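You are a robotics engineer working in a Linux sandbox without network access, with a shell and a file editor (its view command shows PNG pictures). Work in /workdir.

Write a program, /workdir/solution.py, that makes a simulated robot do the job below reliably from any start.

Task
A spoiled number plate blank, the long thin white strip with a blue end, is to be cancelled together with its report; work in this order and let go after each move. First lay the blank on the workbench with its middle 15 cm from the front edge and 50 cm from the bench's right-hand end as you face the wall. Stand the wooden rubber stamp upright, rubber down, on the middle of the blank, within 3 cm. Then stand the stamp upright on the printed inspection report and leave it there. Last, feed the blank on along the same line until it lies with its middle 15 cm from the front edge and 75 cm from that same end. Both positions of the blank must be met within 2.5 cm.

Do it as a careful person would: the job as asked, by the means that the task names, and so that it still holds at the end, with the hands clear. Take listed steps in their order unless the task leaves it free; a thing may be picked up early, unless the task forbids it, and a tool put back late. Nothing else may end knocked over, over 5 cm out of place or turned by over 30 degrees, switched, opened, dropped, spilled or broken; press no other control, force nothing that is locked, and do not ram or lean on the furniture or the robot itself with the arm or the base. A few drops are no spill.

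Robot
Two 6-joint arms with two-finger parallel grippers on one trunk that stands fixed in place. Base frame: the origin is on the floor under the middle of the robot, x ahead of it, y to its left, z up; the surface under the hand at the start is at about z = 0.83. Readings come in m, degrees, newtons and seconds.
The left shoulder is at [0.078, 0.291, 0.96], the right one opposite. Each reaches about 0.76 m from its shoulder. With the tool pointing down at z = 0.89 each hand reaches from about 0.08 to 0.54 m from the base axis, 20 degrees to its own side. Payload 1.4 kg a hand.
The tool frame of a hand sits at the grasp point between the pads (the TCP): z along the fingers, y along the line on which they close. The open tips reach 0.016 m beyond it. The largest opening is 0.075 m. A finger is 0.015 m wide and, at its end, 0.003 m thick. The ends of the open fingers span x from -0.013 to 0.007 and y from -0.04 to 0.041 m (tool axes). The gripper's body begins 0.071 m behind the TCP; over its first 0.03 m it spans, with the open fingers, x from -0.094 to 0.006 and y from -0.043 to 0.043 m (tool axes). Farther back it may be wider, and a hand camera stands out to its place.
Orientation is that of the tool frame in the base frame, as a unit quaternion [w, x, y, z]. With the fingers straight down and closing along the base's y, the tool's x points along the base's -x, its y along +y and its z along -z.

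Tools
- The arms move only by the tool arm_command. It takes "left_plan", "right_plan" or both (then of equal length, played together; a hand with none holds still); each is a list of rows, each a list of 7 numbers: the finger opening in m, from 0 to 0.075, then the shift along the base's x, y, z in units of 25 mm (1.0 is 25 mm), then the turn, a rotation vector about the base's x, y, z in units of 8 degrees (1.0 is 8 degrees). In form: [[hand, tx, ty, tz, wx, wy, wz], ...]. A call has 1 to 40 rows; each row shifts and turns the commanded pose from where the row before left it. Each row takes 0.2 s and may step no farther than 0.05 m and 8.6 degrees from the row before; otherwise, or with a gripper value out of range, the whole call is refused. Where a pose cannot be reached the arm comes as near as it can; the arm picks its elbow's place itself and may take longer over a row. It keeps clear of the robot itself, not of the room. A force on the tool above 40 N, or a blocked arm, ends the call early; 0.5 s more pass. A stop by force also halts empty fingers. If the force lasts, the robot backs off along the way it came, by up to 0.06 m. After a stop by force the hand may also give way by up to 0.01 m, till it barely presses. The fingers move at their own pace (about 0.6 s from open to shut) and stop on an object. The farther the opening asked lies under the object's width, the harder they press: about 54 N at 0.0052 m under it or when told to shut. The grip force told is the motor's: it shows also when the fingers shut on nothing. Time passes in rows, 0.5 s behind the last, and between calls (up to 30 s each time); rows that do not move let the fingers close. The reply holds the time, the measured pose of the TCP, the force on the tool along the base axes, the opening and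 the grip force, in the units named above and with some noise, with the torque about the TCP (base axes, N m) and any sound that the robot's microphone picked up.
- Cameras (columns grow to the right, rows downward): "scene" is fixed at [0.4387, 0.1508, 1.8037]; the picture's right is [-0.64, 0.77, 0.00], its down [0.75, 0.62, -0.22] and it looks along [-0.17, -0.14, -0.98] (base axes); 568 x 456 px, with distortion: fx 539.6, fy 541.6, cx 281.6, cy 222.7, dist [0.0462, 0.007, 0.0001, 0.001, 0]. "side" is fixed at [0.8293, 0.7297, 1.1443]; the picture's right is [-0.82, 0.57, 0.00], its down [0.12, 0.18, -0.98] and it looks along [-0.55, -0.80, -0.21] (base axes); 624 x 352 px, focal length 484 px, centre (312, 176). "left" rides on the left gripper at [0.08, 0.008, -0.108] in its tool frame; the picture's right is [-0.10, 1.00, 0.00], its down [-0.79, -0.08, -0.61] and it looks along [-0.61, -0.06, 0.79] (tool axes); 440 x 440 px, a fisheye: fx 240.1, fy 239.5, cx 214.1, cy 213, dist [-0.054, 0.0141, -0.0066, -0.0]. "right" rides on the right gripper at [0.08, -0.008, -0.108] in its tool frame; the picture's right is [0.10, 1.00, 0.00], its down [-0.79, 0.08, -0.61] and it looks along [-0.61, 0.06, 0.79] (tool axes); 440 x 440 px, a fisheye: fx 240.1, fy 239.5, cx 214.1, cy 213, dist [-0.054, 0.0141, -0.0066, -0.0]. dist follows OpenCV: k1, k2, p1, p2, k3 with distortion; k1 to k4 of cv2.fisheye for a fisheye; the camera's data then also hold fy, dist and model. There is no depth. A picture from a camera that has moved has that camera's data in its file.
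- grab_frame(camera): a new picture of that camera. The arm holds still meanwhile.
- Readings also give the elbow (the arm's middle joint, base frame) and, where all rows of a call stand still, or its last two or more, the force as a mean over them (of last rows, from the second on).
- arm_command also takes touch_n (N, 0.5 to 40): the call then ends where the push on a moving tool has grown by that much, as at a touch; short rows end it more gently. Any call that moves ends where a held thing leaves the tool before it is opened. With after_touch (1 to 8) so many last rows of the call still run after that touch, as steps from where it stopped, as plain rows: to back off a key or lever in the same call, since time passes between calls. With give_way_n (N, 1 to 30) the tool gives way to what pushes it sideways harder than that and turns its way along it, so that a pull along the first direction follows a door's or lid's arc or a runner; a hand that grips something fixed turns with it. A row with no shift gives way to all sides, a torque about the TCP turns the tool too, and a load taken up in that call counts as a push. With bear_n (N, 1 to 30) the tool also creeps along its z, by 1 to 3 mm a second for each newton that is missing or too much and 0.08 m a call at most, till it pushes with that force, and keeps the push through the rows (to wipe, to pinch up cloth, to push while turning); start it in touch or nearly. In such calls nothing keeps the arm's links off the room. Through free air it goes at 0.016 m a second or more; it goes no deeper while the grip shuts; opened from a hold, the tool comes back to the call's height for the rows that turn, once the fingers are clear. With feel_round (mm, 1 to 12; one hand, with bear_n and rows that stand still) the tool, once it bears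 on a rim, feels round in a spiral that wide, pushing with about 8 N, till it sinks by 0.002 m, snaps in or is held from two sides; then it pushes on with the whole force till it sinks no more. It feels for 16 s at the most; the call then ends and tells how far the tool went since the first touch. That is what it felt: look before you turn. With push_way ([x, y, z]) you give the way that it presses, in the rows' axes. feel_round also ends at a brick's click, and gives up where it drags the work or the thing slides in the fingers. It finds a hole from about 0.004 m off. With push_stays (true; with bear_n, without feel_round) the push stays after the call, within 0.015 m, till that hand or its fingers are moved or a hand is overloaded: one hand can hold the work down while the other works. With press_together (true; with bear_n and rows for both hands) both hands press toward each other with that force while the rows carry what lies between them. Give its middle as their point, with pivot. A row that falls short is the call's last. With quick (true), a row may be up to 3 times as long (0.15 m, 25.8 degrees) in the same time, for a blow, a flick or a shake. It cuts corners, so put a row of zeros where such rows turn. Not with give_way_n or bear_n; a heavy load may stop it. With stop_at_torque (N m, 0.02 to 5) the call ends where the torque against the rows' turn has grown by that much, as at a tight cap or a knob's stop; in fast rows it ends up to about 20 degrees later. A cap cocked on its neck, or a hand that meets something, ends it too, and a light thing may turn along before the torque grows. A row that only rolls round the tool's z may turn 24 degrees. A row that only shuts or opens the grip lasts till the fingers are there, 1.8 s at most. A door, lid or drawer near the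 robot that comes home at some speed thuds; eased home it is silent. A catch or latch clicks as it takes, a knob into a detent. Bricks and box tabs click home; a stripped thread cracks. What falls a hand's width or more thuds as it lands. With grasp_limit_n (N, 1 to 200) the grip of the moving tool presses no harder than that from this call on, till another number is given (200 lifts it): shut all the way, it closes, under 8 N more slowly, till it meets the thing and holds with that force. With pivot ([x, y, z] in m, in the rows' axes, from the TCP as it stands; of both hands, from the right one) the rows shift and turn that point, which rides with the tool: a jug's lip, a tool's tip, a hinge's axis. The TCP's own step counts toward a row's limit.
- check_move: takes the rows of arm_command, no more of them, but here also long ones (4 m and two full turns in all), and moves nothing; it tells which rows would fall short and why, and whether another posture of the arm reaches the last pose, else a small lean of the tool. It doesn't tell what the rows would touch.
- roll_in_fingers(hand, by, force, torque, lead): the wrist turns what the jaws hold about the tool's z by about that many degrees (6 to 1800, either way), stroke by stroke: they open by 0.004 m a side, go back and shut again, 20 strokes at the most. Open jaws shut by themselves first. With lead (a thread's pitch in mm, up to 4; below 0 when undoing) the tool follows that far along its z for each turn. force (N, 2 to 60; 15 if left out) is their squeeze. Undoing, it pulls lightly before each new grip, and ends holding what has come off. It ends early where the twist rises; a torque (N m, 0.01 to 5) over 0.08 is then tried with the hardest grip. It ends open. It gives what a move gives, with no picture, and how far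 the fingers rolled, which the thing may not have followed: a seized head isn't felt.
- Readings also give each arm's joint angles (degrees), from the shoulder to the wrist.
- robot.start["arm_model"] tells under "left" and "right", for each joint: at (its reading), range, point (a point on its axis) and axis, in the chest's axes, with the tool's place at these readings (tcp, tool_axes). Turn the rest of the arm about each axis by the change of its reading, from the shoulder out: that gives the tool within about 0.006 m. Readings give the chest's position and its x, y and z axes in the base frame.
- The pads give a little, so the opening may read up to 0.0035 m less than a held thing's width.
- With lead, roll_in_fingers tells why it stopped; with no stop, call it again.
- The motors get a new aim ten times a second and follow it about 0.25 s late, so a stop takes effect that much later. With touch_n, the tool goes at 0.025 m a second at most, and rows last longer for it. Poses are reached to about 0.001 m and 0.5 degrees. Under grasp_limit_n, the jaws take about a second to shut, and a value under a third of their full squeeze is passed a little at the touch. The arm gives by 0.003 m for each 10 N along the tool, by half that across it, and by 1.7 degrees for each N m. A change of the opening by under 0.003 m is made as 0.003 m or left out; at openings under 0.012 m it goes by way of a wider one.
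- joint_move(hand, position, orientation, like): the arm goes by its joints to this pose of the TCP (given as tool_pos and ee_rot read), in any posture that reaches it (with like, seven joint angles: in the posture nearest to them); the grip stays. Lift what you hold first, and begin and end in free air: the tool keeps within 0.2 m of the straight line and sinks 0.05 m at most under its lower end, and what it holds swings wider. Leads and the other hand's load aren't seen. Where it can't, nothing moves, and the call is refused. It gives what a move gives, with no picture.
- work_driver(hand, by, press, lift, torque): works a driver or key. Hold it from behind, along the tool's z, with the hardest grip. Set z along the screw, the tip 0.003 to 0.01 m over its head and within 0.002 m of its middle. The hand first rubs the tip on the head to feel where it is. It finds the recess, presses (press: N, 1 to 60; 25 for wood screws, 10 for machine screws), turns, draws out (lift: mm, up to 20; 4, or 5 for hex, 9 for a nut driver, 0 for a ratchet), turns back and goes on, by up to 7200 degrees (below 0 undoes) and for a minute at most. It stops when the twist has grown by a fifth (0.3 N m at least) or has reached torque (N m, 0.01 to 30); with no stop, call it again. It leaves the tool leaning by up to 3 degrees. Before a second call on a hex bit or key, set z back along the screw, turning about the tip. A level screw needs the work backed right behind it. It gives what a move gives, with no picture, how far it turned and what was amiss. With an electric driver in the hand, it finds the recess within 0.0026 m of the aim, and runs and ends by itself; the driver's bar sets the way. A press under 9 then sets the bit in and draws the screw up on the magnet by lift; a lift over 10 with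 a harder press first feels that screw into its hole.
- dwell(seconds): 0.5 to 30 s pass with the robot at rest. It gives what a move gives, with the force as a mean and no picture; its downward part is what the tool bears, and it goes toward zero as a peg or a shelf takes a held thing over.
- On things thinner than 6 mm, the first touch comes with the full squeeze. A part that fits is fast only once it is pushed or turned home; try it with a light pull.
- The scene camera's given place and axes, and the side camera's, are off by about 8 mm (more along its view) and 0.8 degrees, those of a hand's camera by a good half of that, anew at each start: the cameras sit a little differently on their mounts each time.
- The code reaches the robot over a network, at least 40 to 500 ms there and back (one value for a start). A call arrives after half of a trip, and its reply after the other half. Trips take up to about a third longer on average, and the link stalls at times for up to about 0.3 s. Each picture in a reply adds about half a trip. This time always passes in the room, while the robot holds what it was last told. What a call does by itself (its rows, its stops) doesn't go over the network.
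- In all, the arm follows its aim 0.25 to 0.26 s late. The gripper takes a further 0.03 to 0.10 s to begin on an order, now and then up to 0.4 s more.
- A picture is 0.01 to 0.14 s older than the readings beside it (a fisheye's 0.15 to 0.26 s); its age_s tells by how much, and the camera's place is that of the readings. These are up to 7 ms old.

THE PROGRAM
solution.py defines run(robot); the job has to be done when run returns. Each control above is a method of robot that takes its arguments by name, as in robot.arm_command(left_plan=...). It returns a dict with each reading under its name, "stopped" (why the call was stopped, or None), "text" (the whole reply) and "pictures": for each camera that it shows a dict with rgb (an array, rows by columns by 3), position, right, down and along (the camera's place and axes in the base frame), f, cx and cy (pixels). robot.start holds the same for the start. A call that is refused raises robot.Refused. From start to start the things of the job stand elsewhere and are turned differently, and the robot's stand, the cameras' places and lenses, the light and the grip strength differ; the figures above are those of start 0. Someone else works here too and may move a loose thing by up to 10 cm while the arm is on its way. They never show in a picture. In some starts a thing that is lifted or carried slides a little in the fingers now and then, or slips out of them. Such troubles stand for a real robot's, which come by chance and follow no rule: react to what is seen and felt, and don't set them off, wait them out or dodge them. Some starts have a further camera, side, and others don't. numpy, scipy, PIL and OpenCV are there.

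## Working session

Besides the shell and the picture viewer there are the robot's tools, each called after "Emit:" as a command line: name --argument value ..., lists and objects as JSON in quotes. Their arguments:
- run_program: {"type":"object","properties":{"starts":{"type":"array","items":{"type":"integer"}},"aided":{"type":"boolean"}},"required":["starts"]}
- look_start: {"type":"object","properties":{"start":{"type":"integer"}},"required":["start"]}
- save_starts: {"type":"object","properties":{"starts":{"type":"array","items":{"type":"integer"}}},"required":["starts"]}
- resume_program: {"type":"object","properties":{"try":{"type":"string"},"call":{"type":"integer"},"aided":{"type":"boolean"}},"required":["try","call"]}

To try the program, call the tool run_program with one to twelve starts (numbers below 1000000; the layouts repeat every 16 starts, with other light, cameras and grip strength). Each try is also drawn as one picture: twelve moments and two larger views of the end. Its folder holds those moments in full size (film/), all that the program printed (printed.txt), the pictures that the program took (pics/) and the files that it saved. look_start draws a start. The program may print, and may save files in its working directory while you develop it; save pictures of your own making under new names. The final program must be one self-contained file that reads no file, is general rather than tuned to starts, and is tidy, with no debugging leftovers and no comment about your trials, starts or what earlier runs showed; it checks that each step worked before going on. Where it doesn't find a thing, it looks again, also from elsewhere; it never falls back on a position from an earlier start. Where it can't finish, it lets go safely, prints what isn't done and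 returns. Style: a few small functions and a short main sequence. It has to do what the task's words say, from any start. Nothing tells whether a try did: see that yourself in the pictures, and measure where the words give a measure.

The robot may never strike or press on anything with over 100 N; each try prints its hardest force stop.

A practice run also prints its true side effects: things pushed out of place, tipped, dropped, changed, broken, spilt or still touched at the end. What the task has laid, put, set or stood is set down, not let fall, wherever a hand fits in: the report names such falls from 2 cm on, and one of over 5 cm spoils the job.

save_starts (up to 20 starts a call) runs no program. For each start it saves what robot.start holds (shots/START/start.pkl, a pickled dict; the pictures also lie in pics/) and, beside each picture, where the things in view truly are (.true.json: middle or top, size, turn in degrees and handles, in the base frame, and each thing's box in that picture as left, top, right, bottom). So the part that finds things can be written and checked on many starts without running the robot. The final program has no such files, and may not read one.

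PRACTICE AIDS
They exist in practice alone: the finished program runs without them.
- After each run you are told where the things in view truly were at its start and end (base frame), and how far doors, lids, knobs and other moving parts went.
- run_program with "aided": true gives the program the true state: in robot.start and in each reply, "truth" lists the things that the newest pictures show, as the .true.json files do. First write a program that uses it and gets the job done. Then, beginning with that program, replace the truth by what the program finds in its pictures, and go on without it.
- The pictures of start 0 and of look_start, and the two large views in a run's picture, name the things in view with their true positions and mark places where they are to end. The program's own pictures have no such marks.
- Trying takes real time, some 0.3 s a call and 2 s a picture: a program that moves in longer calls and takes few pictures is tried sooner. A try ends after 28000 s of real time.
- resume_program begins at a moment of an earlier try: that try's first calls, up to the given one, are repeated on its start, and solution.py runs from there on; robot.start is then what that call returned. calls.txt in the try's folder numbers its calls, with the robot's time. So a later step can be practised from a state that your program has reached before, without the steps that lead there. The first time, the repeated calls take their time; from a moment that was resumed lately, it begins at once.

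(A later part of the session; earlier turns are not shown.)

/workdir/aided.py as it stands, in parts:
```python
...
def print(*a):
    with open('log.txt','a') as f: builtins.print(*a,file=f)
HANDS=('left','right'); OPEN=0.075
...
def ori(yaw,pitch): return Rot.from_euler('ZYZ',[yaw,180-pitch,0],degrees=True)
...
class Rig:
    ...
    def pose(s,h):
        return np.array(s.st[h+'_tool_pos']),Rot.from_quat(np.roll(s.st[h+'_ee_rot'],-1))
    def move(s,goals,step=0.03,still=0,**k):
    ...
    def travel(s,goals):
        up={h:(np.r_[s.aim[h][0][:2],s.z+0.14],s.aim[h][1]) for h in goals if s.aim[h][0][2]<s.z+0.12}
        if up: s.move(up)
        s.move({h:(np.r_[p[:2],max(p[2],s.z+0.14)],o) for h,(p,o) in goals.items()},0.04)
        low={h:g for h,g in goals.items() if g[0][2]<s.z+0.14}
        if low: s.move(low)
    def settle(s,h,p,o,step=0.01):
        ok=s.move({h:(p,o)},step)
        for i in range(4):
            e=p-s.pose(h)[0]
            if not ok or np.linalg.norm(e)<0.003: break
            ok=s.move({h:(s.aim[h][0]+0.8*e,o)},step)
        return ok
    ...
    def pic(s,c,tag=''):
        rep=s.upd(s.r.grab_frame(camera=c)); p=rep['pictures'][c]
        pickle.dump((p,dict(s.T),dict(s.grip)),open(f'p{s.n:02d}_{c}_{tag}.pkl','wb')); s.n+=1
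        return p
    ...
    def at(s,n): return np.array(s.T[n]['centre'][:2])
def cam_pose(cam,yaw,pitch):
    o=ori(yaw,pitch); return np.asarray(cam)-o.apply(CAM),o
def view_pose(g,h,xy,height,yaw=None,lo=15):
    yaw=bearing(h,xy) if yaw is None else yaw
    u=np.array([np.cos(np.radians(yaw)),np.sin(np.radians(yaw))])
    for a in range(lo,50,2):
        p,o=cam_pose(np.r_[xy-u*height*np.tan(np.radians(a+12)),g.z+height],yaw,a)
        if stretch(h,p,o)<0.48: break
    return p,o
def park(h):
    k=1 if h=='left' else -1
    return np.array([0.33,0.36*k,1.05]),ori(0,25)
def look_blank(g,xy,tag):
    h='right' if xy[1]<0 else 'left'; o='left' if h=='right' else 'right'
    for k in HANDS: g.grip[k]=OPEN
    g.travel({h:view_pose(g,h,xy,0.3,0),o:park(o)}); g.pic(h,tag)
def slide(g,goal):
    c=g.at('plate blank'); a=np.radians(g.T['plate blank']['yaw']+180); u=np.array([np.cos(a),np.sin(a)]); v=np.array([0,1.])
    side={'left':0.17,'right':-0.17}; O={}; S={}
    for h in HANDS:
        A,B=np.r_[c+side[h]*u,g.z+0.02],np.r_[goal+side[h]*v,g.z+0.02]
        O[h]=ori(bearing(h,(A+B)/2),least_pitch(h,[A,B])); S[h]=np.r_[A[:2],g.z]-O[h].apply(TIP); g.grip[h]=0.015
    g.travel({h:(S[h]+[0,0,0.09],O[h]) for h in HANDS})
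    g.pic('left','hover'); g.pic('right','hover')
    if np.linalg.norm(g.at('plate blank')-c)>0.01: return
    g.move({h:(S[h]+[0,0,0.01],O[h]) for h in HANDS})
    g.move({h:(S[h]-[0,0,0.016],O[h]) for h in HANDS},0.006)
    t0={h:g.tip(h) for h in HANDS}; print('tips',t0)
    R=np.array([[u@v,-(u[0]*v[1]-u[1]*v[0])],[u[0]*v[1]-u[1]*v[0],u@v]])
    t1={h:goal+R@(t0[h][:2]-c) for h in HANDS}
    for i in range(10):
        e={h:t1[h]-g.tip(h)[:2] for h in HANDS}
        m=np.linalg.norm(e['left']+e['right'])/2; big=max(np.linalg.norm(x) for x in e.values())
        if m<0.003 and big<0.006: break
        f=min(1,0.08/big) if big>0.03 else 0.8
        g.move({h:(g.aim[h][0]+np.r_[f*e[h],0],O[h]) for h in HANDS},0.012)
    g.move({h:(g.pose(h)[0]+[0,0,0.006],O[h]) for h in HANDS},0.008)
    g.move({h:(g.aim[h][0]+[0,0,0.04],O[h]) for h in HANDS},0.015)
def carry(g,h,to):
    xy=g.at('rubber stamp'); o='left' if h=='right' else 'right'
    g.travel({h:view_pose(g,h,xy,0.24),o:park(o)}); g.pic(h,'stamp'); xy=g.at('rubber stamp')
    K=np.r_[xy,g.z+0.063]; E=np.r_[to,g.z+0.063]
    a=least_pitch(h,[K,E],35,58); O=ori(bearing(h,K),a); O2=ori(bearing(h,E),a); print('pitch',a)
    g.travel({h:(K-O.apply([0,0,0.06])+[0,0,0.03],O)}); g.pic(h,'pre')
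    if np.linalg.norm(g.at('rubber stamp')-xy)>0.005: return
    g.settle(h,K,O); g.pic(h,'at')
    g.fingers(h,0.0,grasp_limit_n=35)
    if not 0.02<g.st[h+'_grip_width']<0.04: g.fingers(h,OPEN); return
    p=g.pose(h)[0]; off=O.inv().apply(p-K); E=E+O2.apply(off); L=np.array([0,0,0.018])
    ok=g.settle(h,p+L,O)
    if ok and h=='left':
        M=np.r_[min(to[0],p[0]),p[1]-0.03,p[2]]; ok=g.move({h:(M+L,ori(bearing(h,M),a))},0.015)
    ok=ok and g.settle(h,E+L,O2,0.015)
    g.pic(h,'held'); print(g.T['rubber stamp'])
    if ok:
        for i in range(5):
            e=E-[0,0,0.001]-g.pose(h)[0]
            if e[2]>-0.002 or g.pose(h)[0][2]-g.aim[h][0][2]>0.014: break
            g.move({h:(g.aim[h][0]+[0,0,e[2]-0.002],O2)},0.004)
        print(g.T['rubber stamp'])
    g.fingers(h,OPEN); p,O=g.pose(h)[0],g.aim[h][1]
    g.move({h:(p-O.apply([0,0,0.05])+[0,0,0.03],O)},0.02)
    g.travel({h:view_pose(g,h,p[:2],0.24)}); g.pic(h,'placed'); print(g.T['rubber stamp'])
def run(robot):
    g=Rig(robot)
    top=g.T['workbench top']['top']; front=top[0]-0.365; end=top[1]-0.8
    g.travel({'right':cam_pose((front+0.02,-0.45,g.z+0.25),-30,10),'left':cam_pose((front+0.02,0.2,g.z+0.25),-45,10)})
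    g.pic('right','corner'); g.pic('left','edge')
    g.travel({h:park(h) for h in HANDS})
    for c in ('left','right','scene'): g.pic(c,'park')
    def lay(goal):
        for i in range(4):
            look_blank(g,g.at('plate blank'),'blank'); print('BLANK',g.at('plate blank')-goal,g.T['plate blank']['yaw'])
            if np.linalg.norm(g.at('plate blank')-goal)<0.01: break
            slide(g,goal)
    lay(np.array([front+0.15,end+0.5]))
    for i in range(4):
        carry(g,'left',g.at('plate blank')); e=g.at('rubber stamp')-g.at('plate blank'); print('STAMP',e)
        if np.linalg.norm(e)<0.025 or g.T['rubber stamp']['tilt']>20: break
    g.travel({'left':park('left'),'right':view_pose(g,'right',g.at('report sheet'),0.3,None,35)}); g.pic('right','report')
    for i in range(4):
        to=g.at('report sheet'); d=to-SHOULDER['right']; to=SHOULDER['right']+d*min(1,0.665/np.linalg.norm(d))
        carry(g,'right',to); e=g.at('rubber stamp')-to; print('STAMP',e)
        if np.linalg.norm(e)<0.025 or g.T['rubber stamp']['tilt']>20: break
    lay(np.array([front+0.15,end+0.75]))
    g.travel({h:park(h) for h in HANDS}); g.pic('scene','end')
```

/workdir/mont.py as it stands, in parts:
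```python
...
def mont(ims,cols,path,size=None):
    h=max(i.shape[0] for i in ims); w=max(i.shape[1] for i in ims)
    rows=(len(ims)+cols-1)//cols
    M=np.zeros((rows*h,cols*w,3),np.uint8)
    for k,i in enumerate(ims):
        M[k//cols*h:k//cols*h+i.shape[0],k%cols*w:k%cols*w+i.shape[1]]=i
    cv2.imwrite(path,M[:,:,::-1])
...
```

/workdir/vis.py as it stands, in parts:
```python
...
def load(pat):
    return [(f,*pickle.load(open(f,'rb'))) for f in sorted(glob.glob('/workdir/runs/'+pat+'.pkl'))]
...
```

```bash
cd /workdir; python3 - <<'E'
s=open('aided.py').read()
s=s.replace("return np.array([0.33,0.36*k,1.05]),ori(0,25)","return np.array([0.27,0.48*k,1.03]),ori(30*k,25)")
s=s.replace("    g.travel({h:view_pose(g,h,xy,0.3,0),o:park(o)}); g.pic(h,tag)","    g.travel({h:park(h) for h in HANDS}); g.pic('scene',tag)")
s=s.replace(",'left':cam_pose((front+0.02,0.2,g.z+0.25),-45,10)",",'left':park('left')").replace("; g.pic('left','edge')","")
s=s.replace("    for c in ('left','right','scene'): g.pic(c,'park')\n","")
s=s.replace("""    for i in range(4):
        carry(g,'left'""","""    for k,(dx,dy,hh,yaw,pitch) in enumerate([(-0.03,0.36,0.38,0,22),(0.0,0.3,0.33,-10,15),(0.02,0.2,0.26,-20,12)]):
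        g.travel({'right':cam_pose((front+dx,end+dy,g.z+hh),yaw,pitch)}); g.pic('right',f'gap{k}')
    c=g.at('plate blank'); g.travel({'right':park('right')})
    for k,(hh,lo) in enumerate([(0.3,15),(0.2,45)]):
        g.travel({'left':view_pose(g,'left',c,hh,None,lo)}); g.pic('left',f'mid{k}')
    for i in range(4):
        carry(g,'left'""")
s=s.replace("    g.travel({h:park(h) for h in HANDS}); g.pic('scene','end')\n","")
s=s.replace("g.pic(h,'placed');","g.pic(h,'placed'); g.travel({h:park(h)}); g.pic('scene','placed');")
s=s.replace("""    g.move({h:(S[h]-[0,0,0.016],O[h]) for h in HANDS},0.006)
""","""    g.move({h:(S[h]-[0,0,0.012],O[h]) for h in HANDS},0.006)
    for i in range(4):
        if min(g.pose(h)[0][2]-g.aim[h][0][2] for h in HANDS)>0.015: break
        g.move({h:(np.r_[g.aim[h][0][:2],g.pose(h)[0][2]-0.019],O[h]) for h in HANDS},0.006)
""")
s=s.replace("g.move({h:(g.aim[h][0]+np.r_[f*e[h],0],O[h]) for h in HANDS},0.012)","g.move({h:(np.r_[g.aim[h][0][:2]+f*e[h],g.pose(h)[0][2]-0.018],O[h]) for h in HANDS},0.012)")
open('aided.py','w').write(s)
E
cp aided.py solution.py
```

```text
(no output)
```

Emit:
run_program --starts '[9,10,11,12,13,14,15]' --aided true

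```text
start 9: the program crashed; ended at 65 s after 56 calls; force stops 0; side effects: none; picture: runs/006_start9/film.png
truly, at the start (base frame, m): plate blank middle [0.402, 0.103, 0.831], turned -90.0 degrees; workbench top top [0.655, 0.15, 0.83], turned -90.0 degrees; rubber stamp middle [0.619, 0.409, 0.869], turned -90.0 degrees; report sheet middle [0.68, -0.07, 0.83], its own corners [[0.572, -0.217, 0.83], [0.782, -0.22, 0.831], [0.788, 0.076, 0.831], [0.578, 0.08, 0.83]], 100% lying open; workbench drawer lock middle [0.332, 0.222, 0.69], turned to 90.0 degrees (shut 0.0, open 90.0); pen middle [0.595, 0.2, 0.834], turned -85.0 degrees; diagnostic adapter middle [0.69, 0.22, 0.855], turned -82.0 degrees; workbench right drawer middle [0.51, -0.075, 0.654], slid to 0.0 (shut 0.0, open 0.44)
truly, at the end (base frame, m): plate blank middle [0.443, -0.148, 0.831], turned -90.0 degrees; workbench top top [0.655, 0.15, 0.83], turned -90.0 degrees; rubber stamp middle [0.619, 0.409, 0.869], turned -90.0 degrees; report sheet middle [0.68, -0.07, 0.83], its own corners [[0.572, -0.217, 0.83], [0.782, -0.22, 0.831], [0.788, 0.076, 0.831], [0.578, 0.08, 0.83]], 100% lying open; adapter dock middle [0.72, 0.38, 0.846], turned -90.0 degrees; remote control middle [0.72, 0.52, 0.838], turned -90.0 degrees; remote power key middle [0.772, 0.52, 0.851], slid to -0.0 (shut 0.0, open 0.004); diagnostic adapter middle [0.69, 0.22, 0.855], turned -82.0 degrees; pen middle [0.595, 0.2, 0.834], turned -85.0 degrees; tread gauge middle [0.614, 0.66, 0.836], turned -60.0 degrees; spanner middle [0.742, 0.76, 0.833], turned 6.0 degrees; socket middle [0.62, -0.52, 0.849], turned -90.0 degrees; computer power key middle [0.642, -0.395, 0.989], slid to -0.0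 (shut 0.0, open 0.004); socket middle [0.62, -0.58, 0.849], turned -70.0 degrees; dock lead middle [0.914, 0.645, 1.055]; spanner middle [0.742, 0.81, 0.833], turned 4.0 degrees
truly, parts that move: workbench drawer lock turns from 0 (shut) to 90 (open) degrees: 90 at the start, 90 to 90 on the way, 90 at the end; workbench right drawer slides from 0 (shut) to 440 (open) mm: 0 at the start, 0 to 0 on the way, 0 at the end; computer power key slides from 0 (shut) to 4 (open) mm: -0 at the start, -0 to -0 on the way, -0 at the end; workbench left drawer slides from 0 (shut) to 440 (open) mm: 0 at the start, 0 to 0 on the way, 0 at the end; sanitiser pump slides from 0 (shut) to 13 (open) mm: -0 at the start, -0 to -0 on the way, -0 at the end; remote power key slides from 0 (shut) to 4 (open) mm: -0 at the start, -0 to -0 on the way, -0 at the end
Traceback (most recent call last):
  File "solution.py", line 148, in run
    carry(g,'left',g.at('plate blank')); e=g.at('rubber stamp')-g.at('plate blank'); print('STAMP',e)
    ~~~~~^^^^^^^^^^^^^^^^^^^^^^^^^^^^^^
  File "solution.py", line 112, in carry
    g.settle(h,K,O); g.pic(h,'at')
                     ~~~~~^^^^^^^^
  File "solution.py", line 58, in pic
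    rep=s.upd(s.r.grab_frame(camera=c)); p=rep['pictures'][c]
  File "solution.py", line 28, in upd
    if o and 'centre' in t and t['name']!='socket' and np.linalg.norm(np.subtract(t['centre'],o['centre']))>0.006: print('   moved',t['name'],o['centre'],t['centre'],t.get('yaw'),t.get('tilt'),rep['clock'])
                                                                                                                                                                                                 ~~~^^^^^^^^^
KeyError: 'clock'

start 10: the program ran to its end; ended at 173 s after 128 calls; force stops 0; side effects: none; picture: runs/006_start10/film.png
truly, at the start (base frame, m): plate blank middle [0.345, -0.084, 0.831], turned -90.0 degrees; workbench top top [0.655, 0.15, 0.83], turned -90.0 degrees; rubber stamp middle [0.527, 0.192, 0.869], turned -90.0 degrees; report sheet middle [0.68, -0.07, 0.83], its own corners [[0.572, -0.217, 0.83], [0.782, -0.22, 0.831], [0.788, 0.076, 0.831], [0.578, 0.08, 0.83]], 100% lying open; workbench drawer lock middle [0.332, 0.222, 0.69], turned to 90.0 degrees (shut 0.0, open 90.0); pen middle [0.595, 0.2, 0.834], turned -85.0 degrees; car key middle [0.646, -0.283, 0.837], turned -10.0 degrees; workbench right drawer middle [0.51, -0.075, 0.654], slid to 0.0 (shut 0.0, open 0.44); diagnostic adapter middle [0.69, 0.22, 0.855], turned -82.0 degrees; computer power key middle [0.642, -0.395, 0.989], slid to -0.0 (shut 0.0, open 0.004)
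truly, at the end (base frame, m): plate blank middle [0.437, 0.1, 0.831], turned -90.0 degrees; workbench top top [0.655, 0.15, 0.83], turned -90.0 degrees; rubber stamp middle [0.703, -0.066, 0.869], turned -120.0 degrees; report sheet middle [0.687, -0.065, 0.83], its own corners [[0.582, -0.213, 0.83], [0.792, -0.214, 0.831], [0.793, 0.083, 0.831], [0.583, 0.084, 0.83]], 100% lying open; computer power key middle [0.642, -0.395, 0.989], slid to -0.0 (shut 0.0, open 0.004); socket middle [0.62, -0.52, 0.849], turned -90.0 degrees; socket middle [0.62, -0.58, 0.849], turned -70.0 degrees; tread gauge middle [0.614, 0.66, 0.836], turned -60.0 degrees; socket middle [0.68, -0.52, 0.849], turned -50.0 degrees
truly, parts that move: workbench drawer lock turns from 0 (shut) to 90 (open) degrees: 90 at the start, 90 to 90 on the way, 90 at the end; workbench right drawer slides from 0 (shut) to 440 (open) mm: 0 at the start, 0 to 0 on the way, 0 at the end; computer power key slides from 0 (shut) to 4 (open) mm: -0 at the start, -0 to -0 on the way, -0 at the end; workbench left drawer slides from 0 (shut) to 440 (open) mm: 0 at the start, 0 to 0 on the way, 0 at the end; sanitiser pump slides from 0 (shut) to 13 (open) mm: -0 at the start, -0 to -0 on the way, -0 at the end; remote power key slides from 0 (shut) to 4 (open) mm: -0 at the start, -0 to -0 on the way, -0 at the end

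start 11: the program ran to its end; ended at 174 s after 132 calls; force stops 0; side effects: none; picture: runs/006_start11/film.png
truly, at the start (base frame, m): plate blank middle [0.369, -0.077, 0.831], turned -90.0 degrees; workbench top top [0.655, 0.1, 0.83], turned -90.0 degrees; rubber stamp middle [0.638, 0.259, 0.869], turned -90.0 degrees; report sheet middle [0.68, -0.12, 0.83], its own corners [[0.572, -0.267, 0.83], [0.782, -0.27, 0.831], [0.788, 0.026, 0.831], [0.578, 0.03, 0.83]], 100% lying open; workbench drawer lock middle [0.332, 0.172, 0.69], turned to 90.0 degrees (shut 0.0, open 90.0); pen middle [0.595, 0.15, 0.834], turned -85.0 degrees; workbench right drawer middle [0.51, -0.125, 0.654], slid to 0.0 (shut 0.0, open 0.44); diagnostic adapter middle [0.69, 0.17, 0.855], turned -82.0 degrees; car key middle [0.646, -0.333, 0.837], turned -10.0 degrees
truly, at the end (base frame, m): plate blank middle [0.444, 0.047, 0.831], turned -90.0 degrees; workbench top top [0.655, 0.1, 0.83], turned -90.0 degrees; rubber stamp middle [0.68, -0.132, 0.869], turned -129.0 degrees; report sheet middle [0.68, -0.12, 0.83], its own corners [[0.572, -0.267, 0.83], [0.782, -0.27, 0.831], [0.787, 0.027, 0.831], [0.578, 0.03, 0.83]], 100% lying open; computer power key middle [0.642, -0.445, 0.989], slid to -0.0 (shut 0.0, open 0.004); socket middle [0.62, -0.57, 0.849], turned -90.0 degrees; socket middle [0.62, -0.63, 0.849], turned -70.0 degrees; tread gauge middle [0.614, 0.61, 0.836], turned -60.0 degrees; car key middle [0.646, -0.333, 0.837], turned -10.0 degrees
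truly, parts that move: workbench drawer lock turns from 0 (shut) to 90 (open) degrees: 90 at the start, 90 to 90 on the way, 90 at the end; workbench right drawer slides from 0 (shut) to 440 (open) mm: 0 at the start, 0 to 0 on the way, 0 at the end; computer power key slides from 0 (shut) to 4 (open) mm: -0 at the start, -0 to -0 on the way, -0 at the end; workbench left drawer slides from 0 (shut) to 440 (open) mm: 0 at the start, 0 to 0 on the way, 0 at the end; workbench right door turns from 0 (shut) to 105 (open) degrees: 0 at the start, 0 to 0 on the way, 0 at the end; sanitiser pump slides from 0 (shut) to 13 (open) mm: -0 at the start, -0 to -0 on the way, -0 at the end; remote power key slides from 0 (shut) to 4 (open) mm: -0 at the start, -0 to -0 on the way, -0 at the end

start 12: the program ran to its end; ended at 129 s after 103 calls; force stops 0; side effects: none; picture: runs/006_start12/film.png
truly, at the start (base frame, m): plate blank middle [0.435, -0.041, 0.831], turned -90.0 degrees; workbench top top [0.655, 0.15, 0.83], turned -90.0 degrees; rubber stamp middle [0.505, 0.251, 0.869], turned -90.0 degrees; report sheet middle [0.68, -0.07, 0.83], its own corners [[0.572, -0.217, 0.83], [0.782, -0.22, 0.831], [0.788, 0.076, 0.831], [0.578, 0.08, 0.83]], 100% lying open; workbench drawer lock middle [0.332, 0.222, 0.69], turned to 90.0 degrees (shut 0.0, open 90.0); pen middle [0.595, 0.2, 0.834], turned -85.0 degrees; workbench right drawer middle [0.51, -0.075, 0.654], slid to 0.0 (shut 0.0, open 0.44); car key middle [0.646, -0.283, 0.837], turned -10.0 degrees; diagnostic adapter middle [0.69, 0.22, 0.855], turned -82.0 degrees; computer power key middle [0.642, -0.395, 0.989], slid to -0.0 (shut 0.0, open 0.004)
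truly, at the end (base frame, m): plate blank middle [0.441, 0.093, 0.831], turned -91.0 degrees; workbench top top [0.655, 0.15, 0.83], turned -90.0 degrees; rubber stamp middle [0.684, -0.071, 0.869], turned -133.0 degrees; report sheet middle [0.68, -0.07, 0.83], its own corners [[0.572, -0.217, 0.83], [0.782, -0.22, 0.831], [0.788, 0.076, 0.831], [0.578, 0.08, 0.83]], 100% lying open; computer power key middle [0.642, -0.395, 0.989], slid to -0.0 (shut 0.0, open 0.004); socket middle [0.62, -0.52, 0.849], turned -90.0 degrees; socket middle [0.62, -0.58, 0.849], turned -70.0 degrees
truly, parts that move: workbench drawer lock turns from 0 (shut) to 90 (open) degrees: 90 at the start, 90 to 90 on the way, 90 at the end; workbench right drawer slides from 0 (shut) to 440 (open) mm: 0 at the start, 0 to 0 on the way, 0 at the end; computer power key slides from 0 (shut) to 4 (open) mm: -0 at the start, -0 to -0 on the way, -0 at the end; workbench left drawer slides from 0 (shut) to 440 (open) mm: 0 at the start, 0 to 0 on the way, 0 at the end; sanitiser pump slides from 0 (shut) to 13 (open) mm: -0 at the start, -0 to -0 on the way, -0 at the end; remote power key slides from 0 (shut) to 4 (open) mm: -0 at the start, -0 to -0 on the way, -0 at the end

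start 13: the program ran to its end; ended at 136 s after 106 calls; force stops 0; side effects: none; picture: runs/006_start13/film.png
truly, at the start (base frame, m): plate blank middle [0.416, 0.059, 0.831], turned -90.0 degrees; workbench top top [0.655, 0.15, 0.83], turned -90.0 degrees; rubber stamp middle [0.537, 0.205, 0.869], turned -90.0 degrees; report sheet middle [0.68, -0.07, 0.83], its own corners [[0.572, -0.217, 0.83], [0.782, -0.22, 0.831], [0.788, 0.076, 0.831], [0.578, 0.08, 0.83]], 100% lying open; workbench drawer lock middle [0.332, 0.222, 0.69], turned to 90.0 degrees (shut 0.0, open 90.0); pen middle [0.595, 0.2, 0.834], turned -85.0 degrees; workbench right drawer middle [0.51, -0.075, 0.654], slid to 0.0 (shut 0.0, open 0.44); diagnostic adapter middle [0.69, 0.22, 0.855], turned -82.0 degrees
truly, at the end (base frame, m): plate blank middle [0.44, 0.09, 0.831], turned -90.0 degrees; workbench top top [0.655, 0.15, 0.83], turned -90.0 degrees; rubber stamp middle [0.696, -0.068, 0.869], turned -125.0 degrees; report sheet middle [0.68, -0.07, 0.83], its own corners [[0.573, -0.217, 0.83], [0.783, -0.22, 0.831], [0.788, 0.077, 0.831], [0.578, 0.08, 0.83]], 100% lying open; socket middle [0.62, -0.52, 0.849], turned -90.0 degrees; computer power key middle [0.642, -0.395, 0.989], slid to -0.0 (shut 0.0, open 0.004); socket middle [0.62, -0.58, 0.849], turned -70.0 degrees
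truly, parts that move: workbench drawer lock turns from 0 (shut) to 90 (open) degrees: 90 at the start, 90 to 90 on the way, 90 at the end; workbench right drawer slides from 0 (shut) to 440 (open) mm: 0 at the start, 0 to 0 on the way, 0 at the end; computer power key slides from 0 (shut) to 4 (open) mm: -0 at the start, -0 to -0 on the way, -0 at the end; workbench left drawer slides from 0 (shut) to 440 (open) mm: 0 at the start, 0 to 0 on the way, 0 at the end; sanitiser pump slides from 0 (shut) to 13 (open) mm: -0 at the start, -0 to -0 on the way, -0 at the end; remote power key slides from 0 (shut) to 4 (open) mm: -0 at the start, -0 to -0 on the way, -0 at the end

start 14: the program ran to its end; ended at 153 s after 122 calls; force stops 0; side effects: none; picture: runs/006_start14/film.png
truly, at the start (base frame, m): plate blank middle [0.418, -0.173, 0.831], turned -90.0 degrees; workbench top top [0.705, 0.1, 0.83], turned -90.0 degrees; rubber stamp middle [0.487, 0.267, 0.869], turned -90.0 degrees; report sheet middle [0.73, -0.12, 0.83], its own corners [[0.622, -0.267, 0.83], [0.832, -0.27, 0.831], [0.838, 0.026, 0.831], [0.628, 0.03, 0.83]], 100% lying open; workbench drawer lock middle [0.382, 0.172, 0.69], turned to 90.0 degrees (shut 0.0, open 90.0); pen middle [0.645, 0.15, 0.834], turned -85.0 degrees; computer power key middle [0.692, -0.445, 0.989], slid to -0.0 (shut 0.0, open 0.004)
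truly, at the end (base frame, m): plate blank middle [0.487, 0.046, 0.831], turned -89.0 degrees; workbench top top [0.705, 0.1, 0.83], turned -90.0 degrees; rubber stamp middle [0.704, -0.127, 0.869], turned -132.0 degrees; report sheet middle [0.73, -0.12, 0.83], its own corners [[0.622, -0.267, 0.83], [0.832, -0.27, 0.831], [0.838, 0.027, 0.831], [0.628, 0.03, 0.83]], 100% lying open
truly, parts that move: workbench drawer lock turns from 0 (shut) to 90 (open) degrees: 90 at the start, 90 to 90 on the way, 90 at the end; computer power key slides from 0 (shut) to 4 (open) mm: -0 at the start, -0 to -0 on the way, -0 at the end; workbench right drawer slides from 0 (shut) to 440 (open) mm: 0 at the start, 0 to 0 on the way, 0 at the end; workbench right door turns from 0 (shut) to 105 (open) degrees: 0 at the start, 0 to 0 on the way, 0 at the end; sanitiser pump slides from 0 (shut) to 13 (open) mm: -0 at the start, -0 to -0 on the way, -0 at the end; remote power key slides from 0 (shut) to 4 (open) mm: -0 at the start, -0 to -0 on the way, -0 at the end

start 15: the program ran to its end; ended at 227 s after 189 calls; force stops 1, the hardest at 40 N; side effects: none; picture: runs/006_start15/film.png
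truly, at the start (base frame, m): plate blank middle [0.472, -0.108, 0.831], turned -90.0 degrees; workbench top top [0.705, 0.1, 0.83], turned -90.0 degrees; rubber stamp middle [0.638, 0.297, 0.869], turned -90.0 degrees; report sheet middle [0.73, -0.12, 0.83], its own corners [[0.622, -0.267, 0.83], [0.832, -0.27, 0.831], [0.838, 0.026, 0.831], [0.628, 0.03, 0.83]], 100% lying open; workbench drawer lock middle [0.382, 0.172, 0.69], turned to 90.0 degrees (shut 0.0, open 90.0); pen middle [0.645, 0.15, 0.834], turned -85.0 degrees
truly, at the end (base frame, m): plate blank middle [0.503, 0.059, 0.831], turned -89.0 degrees; workbench top top [0.705, 0.1, 0.83], turned -90.0 degrees; rubber stamp middle [0.711, -0.132, 0.869], turned -130.0 degrees; report sheet middle [0.73, -0.12, 0.83], its own corners [[0.623, -0.267, 0.83], [0.833, -0.27, 0.831], [0.838, 0.027, 0.831], [0.628, 0.03, 0.83]], 100% lying open; pen middle [0.645, 0.15, 0.834], turned -85.0 degrees; workbench drawer lock middle [0.382, 0.172, 0.69], turned to 90.0 degrees (shut 0.0, open 90.0); workbench right drawer middle [0.56, -0.125, 0.654], slid to 0.0 (shut 0.0, open 0.44); diagnostic adapter middle [0.74, 0.17, 0.855], turned -82.0 degrees; car key middle [0.696, -0.333, 0.837], turned -10.0 degrees; adapter dock middle [0.77, 0.33, 0.846], turned -90.0 degrees; workbench left drawer middle [0.56, 0.462, 0.654], slid to 0.0 (shut 0.0, open 0.44); remote control middle [0.77, 0.47, 0.838], turned -90.0 degrees; computer power key middle [0.692, -0.445, 0.989], slid to -0.0 (shut 0.0, open 0.004); remote power key middle [0.822, 0.47, 0.851], slid to -0.0 (shut 0.0, open 0.004); sanitiser bottle middle [0.9, -0.06, 0.907], turned -90.0 degrees; tread gauge middle [0.664, 0.61, 0.836], turned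 -60.0 degrees
truly, parts that move: workbench drawer lock turns from 0 (shut) to 90 (open) degrees: 90 at the start, 90 to 90 on the way, 90 at the end; computer power key slides from 0 (shut) to 4 (open) mm: -0 at the start, -0 to -0 on the way, -0 at the end; workbench right drawer slides from 0 (shut) to 440 (open) mm: 0 at the start, 0 to 0 on the way, 0 at the end; sanitiser pump slides from 0 (shut) to 13 (open) mm: -0 at the start, -0 to -0 on the way, -0 at the end; workbench left drawer slides from 0 (shut) to 440 (open) mm: 0 at the start, 0 to 0 on the way, 0 at the end; remote power key slides from 0 (shut) to 4 (open) mm: -0 at the start, -0 to -0 on the way, -0 at the end; workbench right door turns from 0 (shut) to 105 (open) degrees: 0 at the start, 0 to 0 on the way, 0 at the end
```

```bash
cd /workdir; for d in runs/006_*; do echo == $d; grep -E "stopped|BLANK|STAMP" $d/log.txt | sed -e 's/err.*stopped/stopped/' | cut -c1-120 | tr '\n' ';' ; echo; done; tail -5 runs/006_start9/log.txt | cut -c1-120; python3 - <<'E'
from vis import *
for f,p,T,g in load('006_start9/p*')[-3:]: print(f[-20:],T['rubber stamp']['centre'])
E
echo; grep -n -B8 -A6 "moved report" runs/006_start10/log.txt | sed -e "s/'size.*'yaw'/yaw/" -e "s/'handles.*//" | cut -c1-130 | head -24; echo; grep -B12 -A3 stopped runs/006_start15/log.txt | cut -c1-130
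```

```text
== runs/006_start10
BLANK [-0.095  0.066] -90.0;BLANK [0.002 0.001] -90.0;STAMP [0.02  0.004];STAMP [0.023 0.004];BLANK [ 0.002 -0.249] -90.0;BLANK [ 0.001 -0.019] -89.0;BLANK [-0.003  0.   ] -90.0;
== runs/006_start11
BLANK [-0.071  0.123] -90.0;BLANK [-0.     0.012] -90.0;BLANK [0.002 0.009] -90.0;STAMP [0.007 0.001];STAMP [-0.    -0.012];BLANK [ 0.002 -0.241] -90.0;BLANK [-0.    -0.016] -89.0;BLANK [ 0.004 -0.003] -90.0;
== runs/006_start12
BLANK [-0.005  0.109] -90.0;BLANK [0.001 0.002] -89.0;STAMP [ 0.004 -0.009];STAMP [ 0.004 -0.001];BLANK [ 0.001 -0.248] -89.0;BLANK [ 0.001 -0.007] -91.0;
== runs/006_start13
BLANK [-0.024  0.209] -90.0;BLANK [0.001 0.008] -90.0;STAMP [ 0.012 -0.012];STAMP [0.016 0.002];BLANK [ 0.001 -0.242] -90.0;BLANK [-0.   -0.01] -90.0;
== runs/006_start14
BLANK [-0.072  0.027] -90.0;BLANK [-0.005  0.002] -89.0;STAMP [ 0.01  -0.002];STAMP [0.0018 0.0005];BLANK [-0.005 -0.248] -89.0;BLANK [-0.003 -0.024] -89.0;BLANK [-0.003 -0.004] -89.0;
== runs/006_start15
BLANK [-0.018  0.092] -90.0;BLANK [0.004 0.013] -90.0;BLANK [0.005 0.009] -90.0;BLANK [0.005 0.008] -90.0;STAMP [ 0.003 -0.004];STAMP [ 0.0088 -0.0045];BLANK [ 0.005 -0.242] -90.0;BLANK [-0.009 -0.019] -91.0;BLANK [-0.009 -0.011] -92.0;BLANK [-0.009 -0.012] -93.0;  l 215.4 [0.4906 0.2076 0.8567] stopped in row 3 (right hand): the force on the tool passed its limit at 40 N (the read;  r 215.4 [ 0.4727 -0.1315  0.8567] stopped in row 3 (right hand): the force on the tool passed its limit at 40 N (the r;
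== runs/006_start9
BLANK [-0.038  0.253] -90.0;BLANK [-0.001  0.013] -91.0;BLANK [0.003 0.002] -90.0;
pitch 41
  l 61.2 [0.5804 0.4015 0.97  ] err [ 3. -1.  7.] 0.6 F [2.0, 1.4, 2.7] w 0.0751 
  l 62.0 [0.5804 0.4015 0.9683] err [ 2. -0.  6.] 0.6 F [1.5, 1.1, 1.9] w 0.0751 
   moved spanner [0.742, 0.76, 0.833] [0.742, 0.81, 0.833] 4.0 0 64.5
  l 64.5 [0.619 0.409 0.893] err [-1. -1.  0.] 0.5 F [-5.9, -0.6, 0.3] w 0.0751 
t9/p12_left_mid1.pkl [0.619, 0.409, 0.869]
9/p13_left_stamp.pkl [0.619, 0.409, 0.869]
rt9/p14_left_pre.pkl [0.619, 0.409, 0.869]

89-  grip right 0.0302 31.5 [0.4624, -0.1453, 0.8938]
90-   moved rubber stamp [0.463, -0.148, 0.87] [0.453, -0.163, 0.871] -123.0 1 96.5
91-  r 96.5 [ 0.4624 -0.1453  0.9118] err [ -8. -17. -16.] 3.1 F [4.1, 2.6, -2.7] w 0.0302 
92-   moved rubber stamp [0.453, -0.163, 0.871] [0.456, -0.155, 0.871] -119.0 4 98.4
93-  r 98.4 [ 0.469  -0.1313  0.9248] err [-13. -21. -22.] 2.7 F [-0.3, -0.9, -3.2] w 0.03 
94-   moved rubber stamp [0.456, -0.155, 0.871] [0.462, -0.15, 0.881] -119.0 4 99.5
95-  r 99.5 [ 0.4741 -0.1258  0.9319] err [-12. -21. -20.] 2.6 F [-1.8, -1.5, -2.0] w 0.03 
96-   moved rubber stamp [0.462, -0.15, 0.881] [0.67, -0.088, 0.871] -120.0 5 103.2
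97:   moved report sheet [0.68, -0.07, 0.83] [0.686, -0.067, 0.83] None None 103.2
98-  r 103.2 [ 0.6804 -0.0703  0.9118] err [-11. -17.  -9.] 3.0 F [-10.3, -2.9, -0.4] w 0.03 
99-   moved rubber stamp [0.67, -0.088, 0.871] [0.681, -0.083, 0.875] -120.0 4 104.4
100-  r 104.4 [ 0.6893 -0.0564  0.9189] err [-10. -24. -11.] 2.9 F [-9.3, -3.5, -1.1] w 0.03 
101-   moved rubber stamp [0.681, -0.083, 0.875] [0.682, -0.073, 0.878] -120.0 5 105.3
102-  r 105.3 [ 0.6902 -0.0487  0.922 ] err [-10. -21. -12.] 2.5 F [-8.5, -3.5, -0.5] w 0.03 
103-{'name': 'rubber stamp', 'centre': [0.682, -0.073, 0.878], yaw: -120.0, 'tilt': 5, 'foot_top_z': [0.838, 0.919], 

   moved plate blank [0.491, 0.045, 0.831] [0.481, 0.038, 0.831] -93.0 0 205.6
  l 205.6 [0.4946 0.2171 0.8937] err [ -4.  -3. -11.] 1.2 F [-0.5, 0.6, -2.8] w 0.0147 
  r 205.6 [ 0.4681 -0.1429  0.8942] err [-31. -19. -33.] 4.9 F [-1.2, -0.5, -3.1] w 0.015 
  l 207.3 [0.4946 0.2171 0.97  ] err [-2. -2. -7.] 0.2 F [-0.8, 0.5, -1.6] w 0.075 
  r 207.3 [ 0.4681 -0.1429  0.97  ] err [-28. -21. -31.] 4.9 F [0.9, 1.0, -1.2] w 0.075 
  l 209.9 [0.27 0.48 1.03] err [ 1.  2. -3.] 0.7 F [0.6, -1.8, -2.9] w 0.075 
  r 209.9 [ 0.27 -0.48  1.03] err [-26. -21. -23.] 5.2 F [-1.5, 4.0, -3.6] w 0.075 
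BLANK [-0.009 -0.012] -93.0
  l 212.8 [0.4906 0.2076 0.97  ] err [-4. -1. -2.] 1.2 F [-8.6, 3.0, -4.5] w 0.015 
  r 212.8 [ 0.4727 -0.1315  0.97  ] err [-28. -23. -22.] 5.5 F [-8.4, -4.1, -2.7] w 0.015 
  l 213.8 [0.4906 0.2076 0.9367] err [-0. -2.  3.] 1.2 F [-0.1, 0.2, 2.1] w 0.015 
  r 213.8 [ 0.4727 -0.1315  0.9367] err [-24. -22. -19.] 5.6 F [-2.4, -1.6, 1.0] w 0.015 
  l 215.4 [0.4906 0.2076 0.8567] err [-1. -1. 11.] 1.0 F [-2.3, 0.4, -2.0] w 0.015 stopped in row 3 (right hand): the force on the
  r 215.4 [ 0.4727 -0.1315  0.8567] err [-23. -22.  -3.] 5.8 F [2.2, 1.8, 2.4] w 0.015 stopped in row 3 (right hand): the force on
   moved plate blank [0.481, 0.038, 0.831] [0.489, 0.045, 0.831] -92.0 0 217.4
  l 217.4 [0.4906 0.2076 0.8347] err [ 3. -1. 13.] 1.3 F [1.0, -0.2, 3.0] w 0.015 
  r 217.4 [ 0.4727 -0.1315  0.8347] err [-4. -8. 16.] 0.9 F [-8.3, -4.9, 5.8] w 0.015 
```

```bash
cd /workdir; python3 - <<'E'
import re,numpy as np
for s in (10,15):
    L=open(f'runs/006_start{s}/log.txt').read().split('\n'); prev=None
    for l in L:
        m=re.match(r'  r [\d.]+ \[(.*?)\] err \[(.*?)\] ([\d.]+)',l)
        if m:
            z=float(m[1].split()[2]); e=np.array(m[2].split(),float)
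            if z>0.95 and np.linalg.norm(e)>17: print(s,prev[:90],'\n  ',l[:90]); break
            prev=l
E
head -12 runs/006_start15/log.txt | cut -c1-100; sed -n 1,6p runs/006_start15/calls.txt | cut -c1-200
```

```text
10   r 32.4 [ 0.27 -0.48  1.03] err [ 3. -1. -2.] 0.2 F [2.1, -0.9, 1.1] w 0.075  
     r 34.8 [ 0.3746 -0.29    1.1398] err [-10. -19. -14.] 2.9 F [-1.6, -1.3, -1.5] w 0.075 
15   r 60.4 [ 0.27 -0.48  1.03] err [ 1. -1. -0.] 0.4 F [2.5, -1.4, 2.7] w 0.075  
     r 62.3 [ 0.4246 -0.34    1.1398] err [-24. -23. -18.] 5.6 F [-4.6, 1.6, -6.1] w 0.075 
  r 3.1 [ 0.4445 -0.4988  0.9875] err [ 0. -0.  3.] 0.7 F [-6.1, 3.1, -3.8] w 0.075 
  l 3.1 [0.27 0.48 1.03] err [-4. -2. -0.] 0.7 F [-0.7, 0.3, -0.4] w 0.075 
  l 4.8 [0.27 0.48 1.03] err [-3. -1. -0.] 0.5 F [-0.4, -1.7, -1.6] w 0.075 
  r 4.8 [ 0.27 -0.48  1.03] err [3. 2. 2.] 0.3 F [3.3, -2.0, 4.1] w 0.075 
  l 5.6 [0.27 0.48 1.03] err [-3. -1. -0.] 0.5 F [-1.3, -2.7, -1.8] w 0.075 
  r 5.6 [ 0.27 -0.48  1.03] err [3. 2. 2.] 0.3 F [2.2, -1.7, 2.1] w 0.075 
BLANK [-0.018  0.092] -90.0
  l 8.7 [0.4697 0.0636 0.97  ] err [0. 3. 1.] 0.9 F [-8.1, 4.9, -3.3] w 0.0156 
  r 8.7 [ 0.4727 -0.278   0.97  ] err [-0. -2.  4.] 0.7 F [-7.9, -1.1, -2.9] w 0.0156 
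  l 9.7 [0.4697 0.0636 0.9365] err [1. 2. 7.] 1.0 F [-1.7, 1.4, 2.9] w 0.0156 
  r 9.7 [ 0.4727 -0.278   0.9367] err [ 2. -2.  7.] 0.7 F [1.8, -0.6, 1.9] w 0.0156 
  l 11.2 [0.4697 0.0636 0.8565] err [3. 1. 8.] 1.0 F [0.6, -0.9, 1.6] w 0.0156 
1 3.1 s arm_command
2 3.2 s grab_frame
3 4.8 s arm_command
4 5.6 s arm_command
5 5.7 s grab_frame
6 8.7 s arm_command
```

```bash
cd /workdir; python3 - <<'E'
from vis import *; from mont import mont
ims=[]
for s in [10,14]:
    for pat in ['right_gap0','right_gap1','left_mid0','left_mid1']:
        f,p,T,g=load(f'006_start{s}/p*_{pat}')[0]; ims.append(cv2.resize(p['rgb'],None,fx=0.7,fy=0.7,interpolation=cv2.INTER_AREA))
mont(ims,4,'/tmp/v.png')
E
```

```text
(no output)
```

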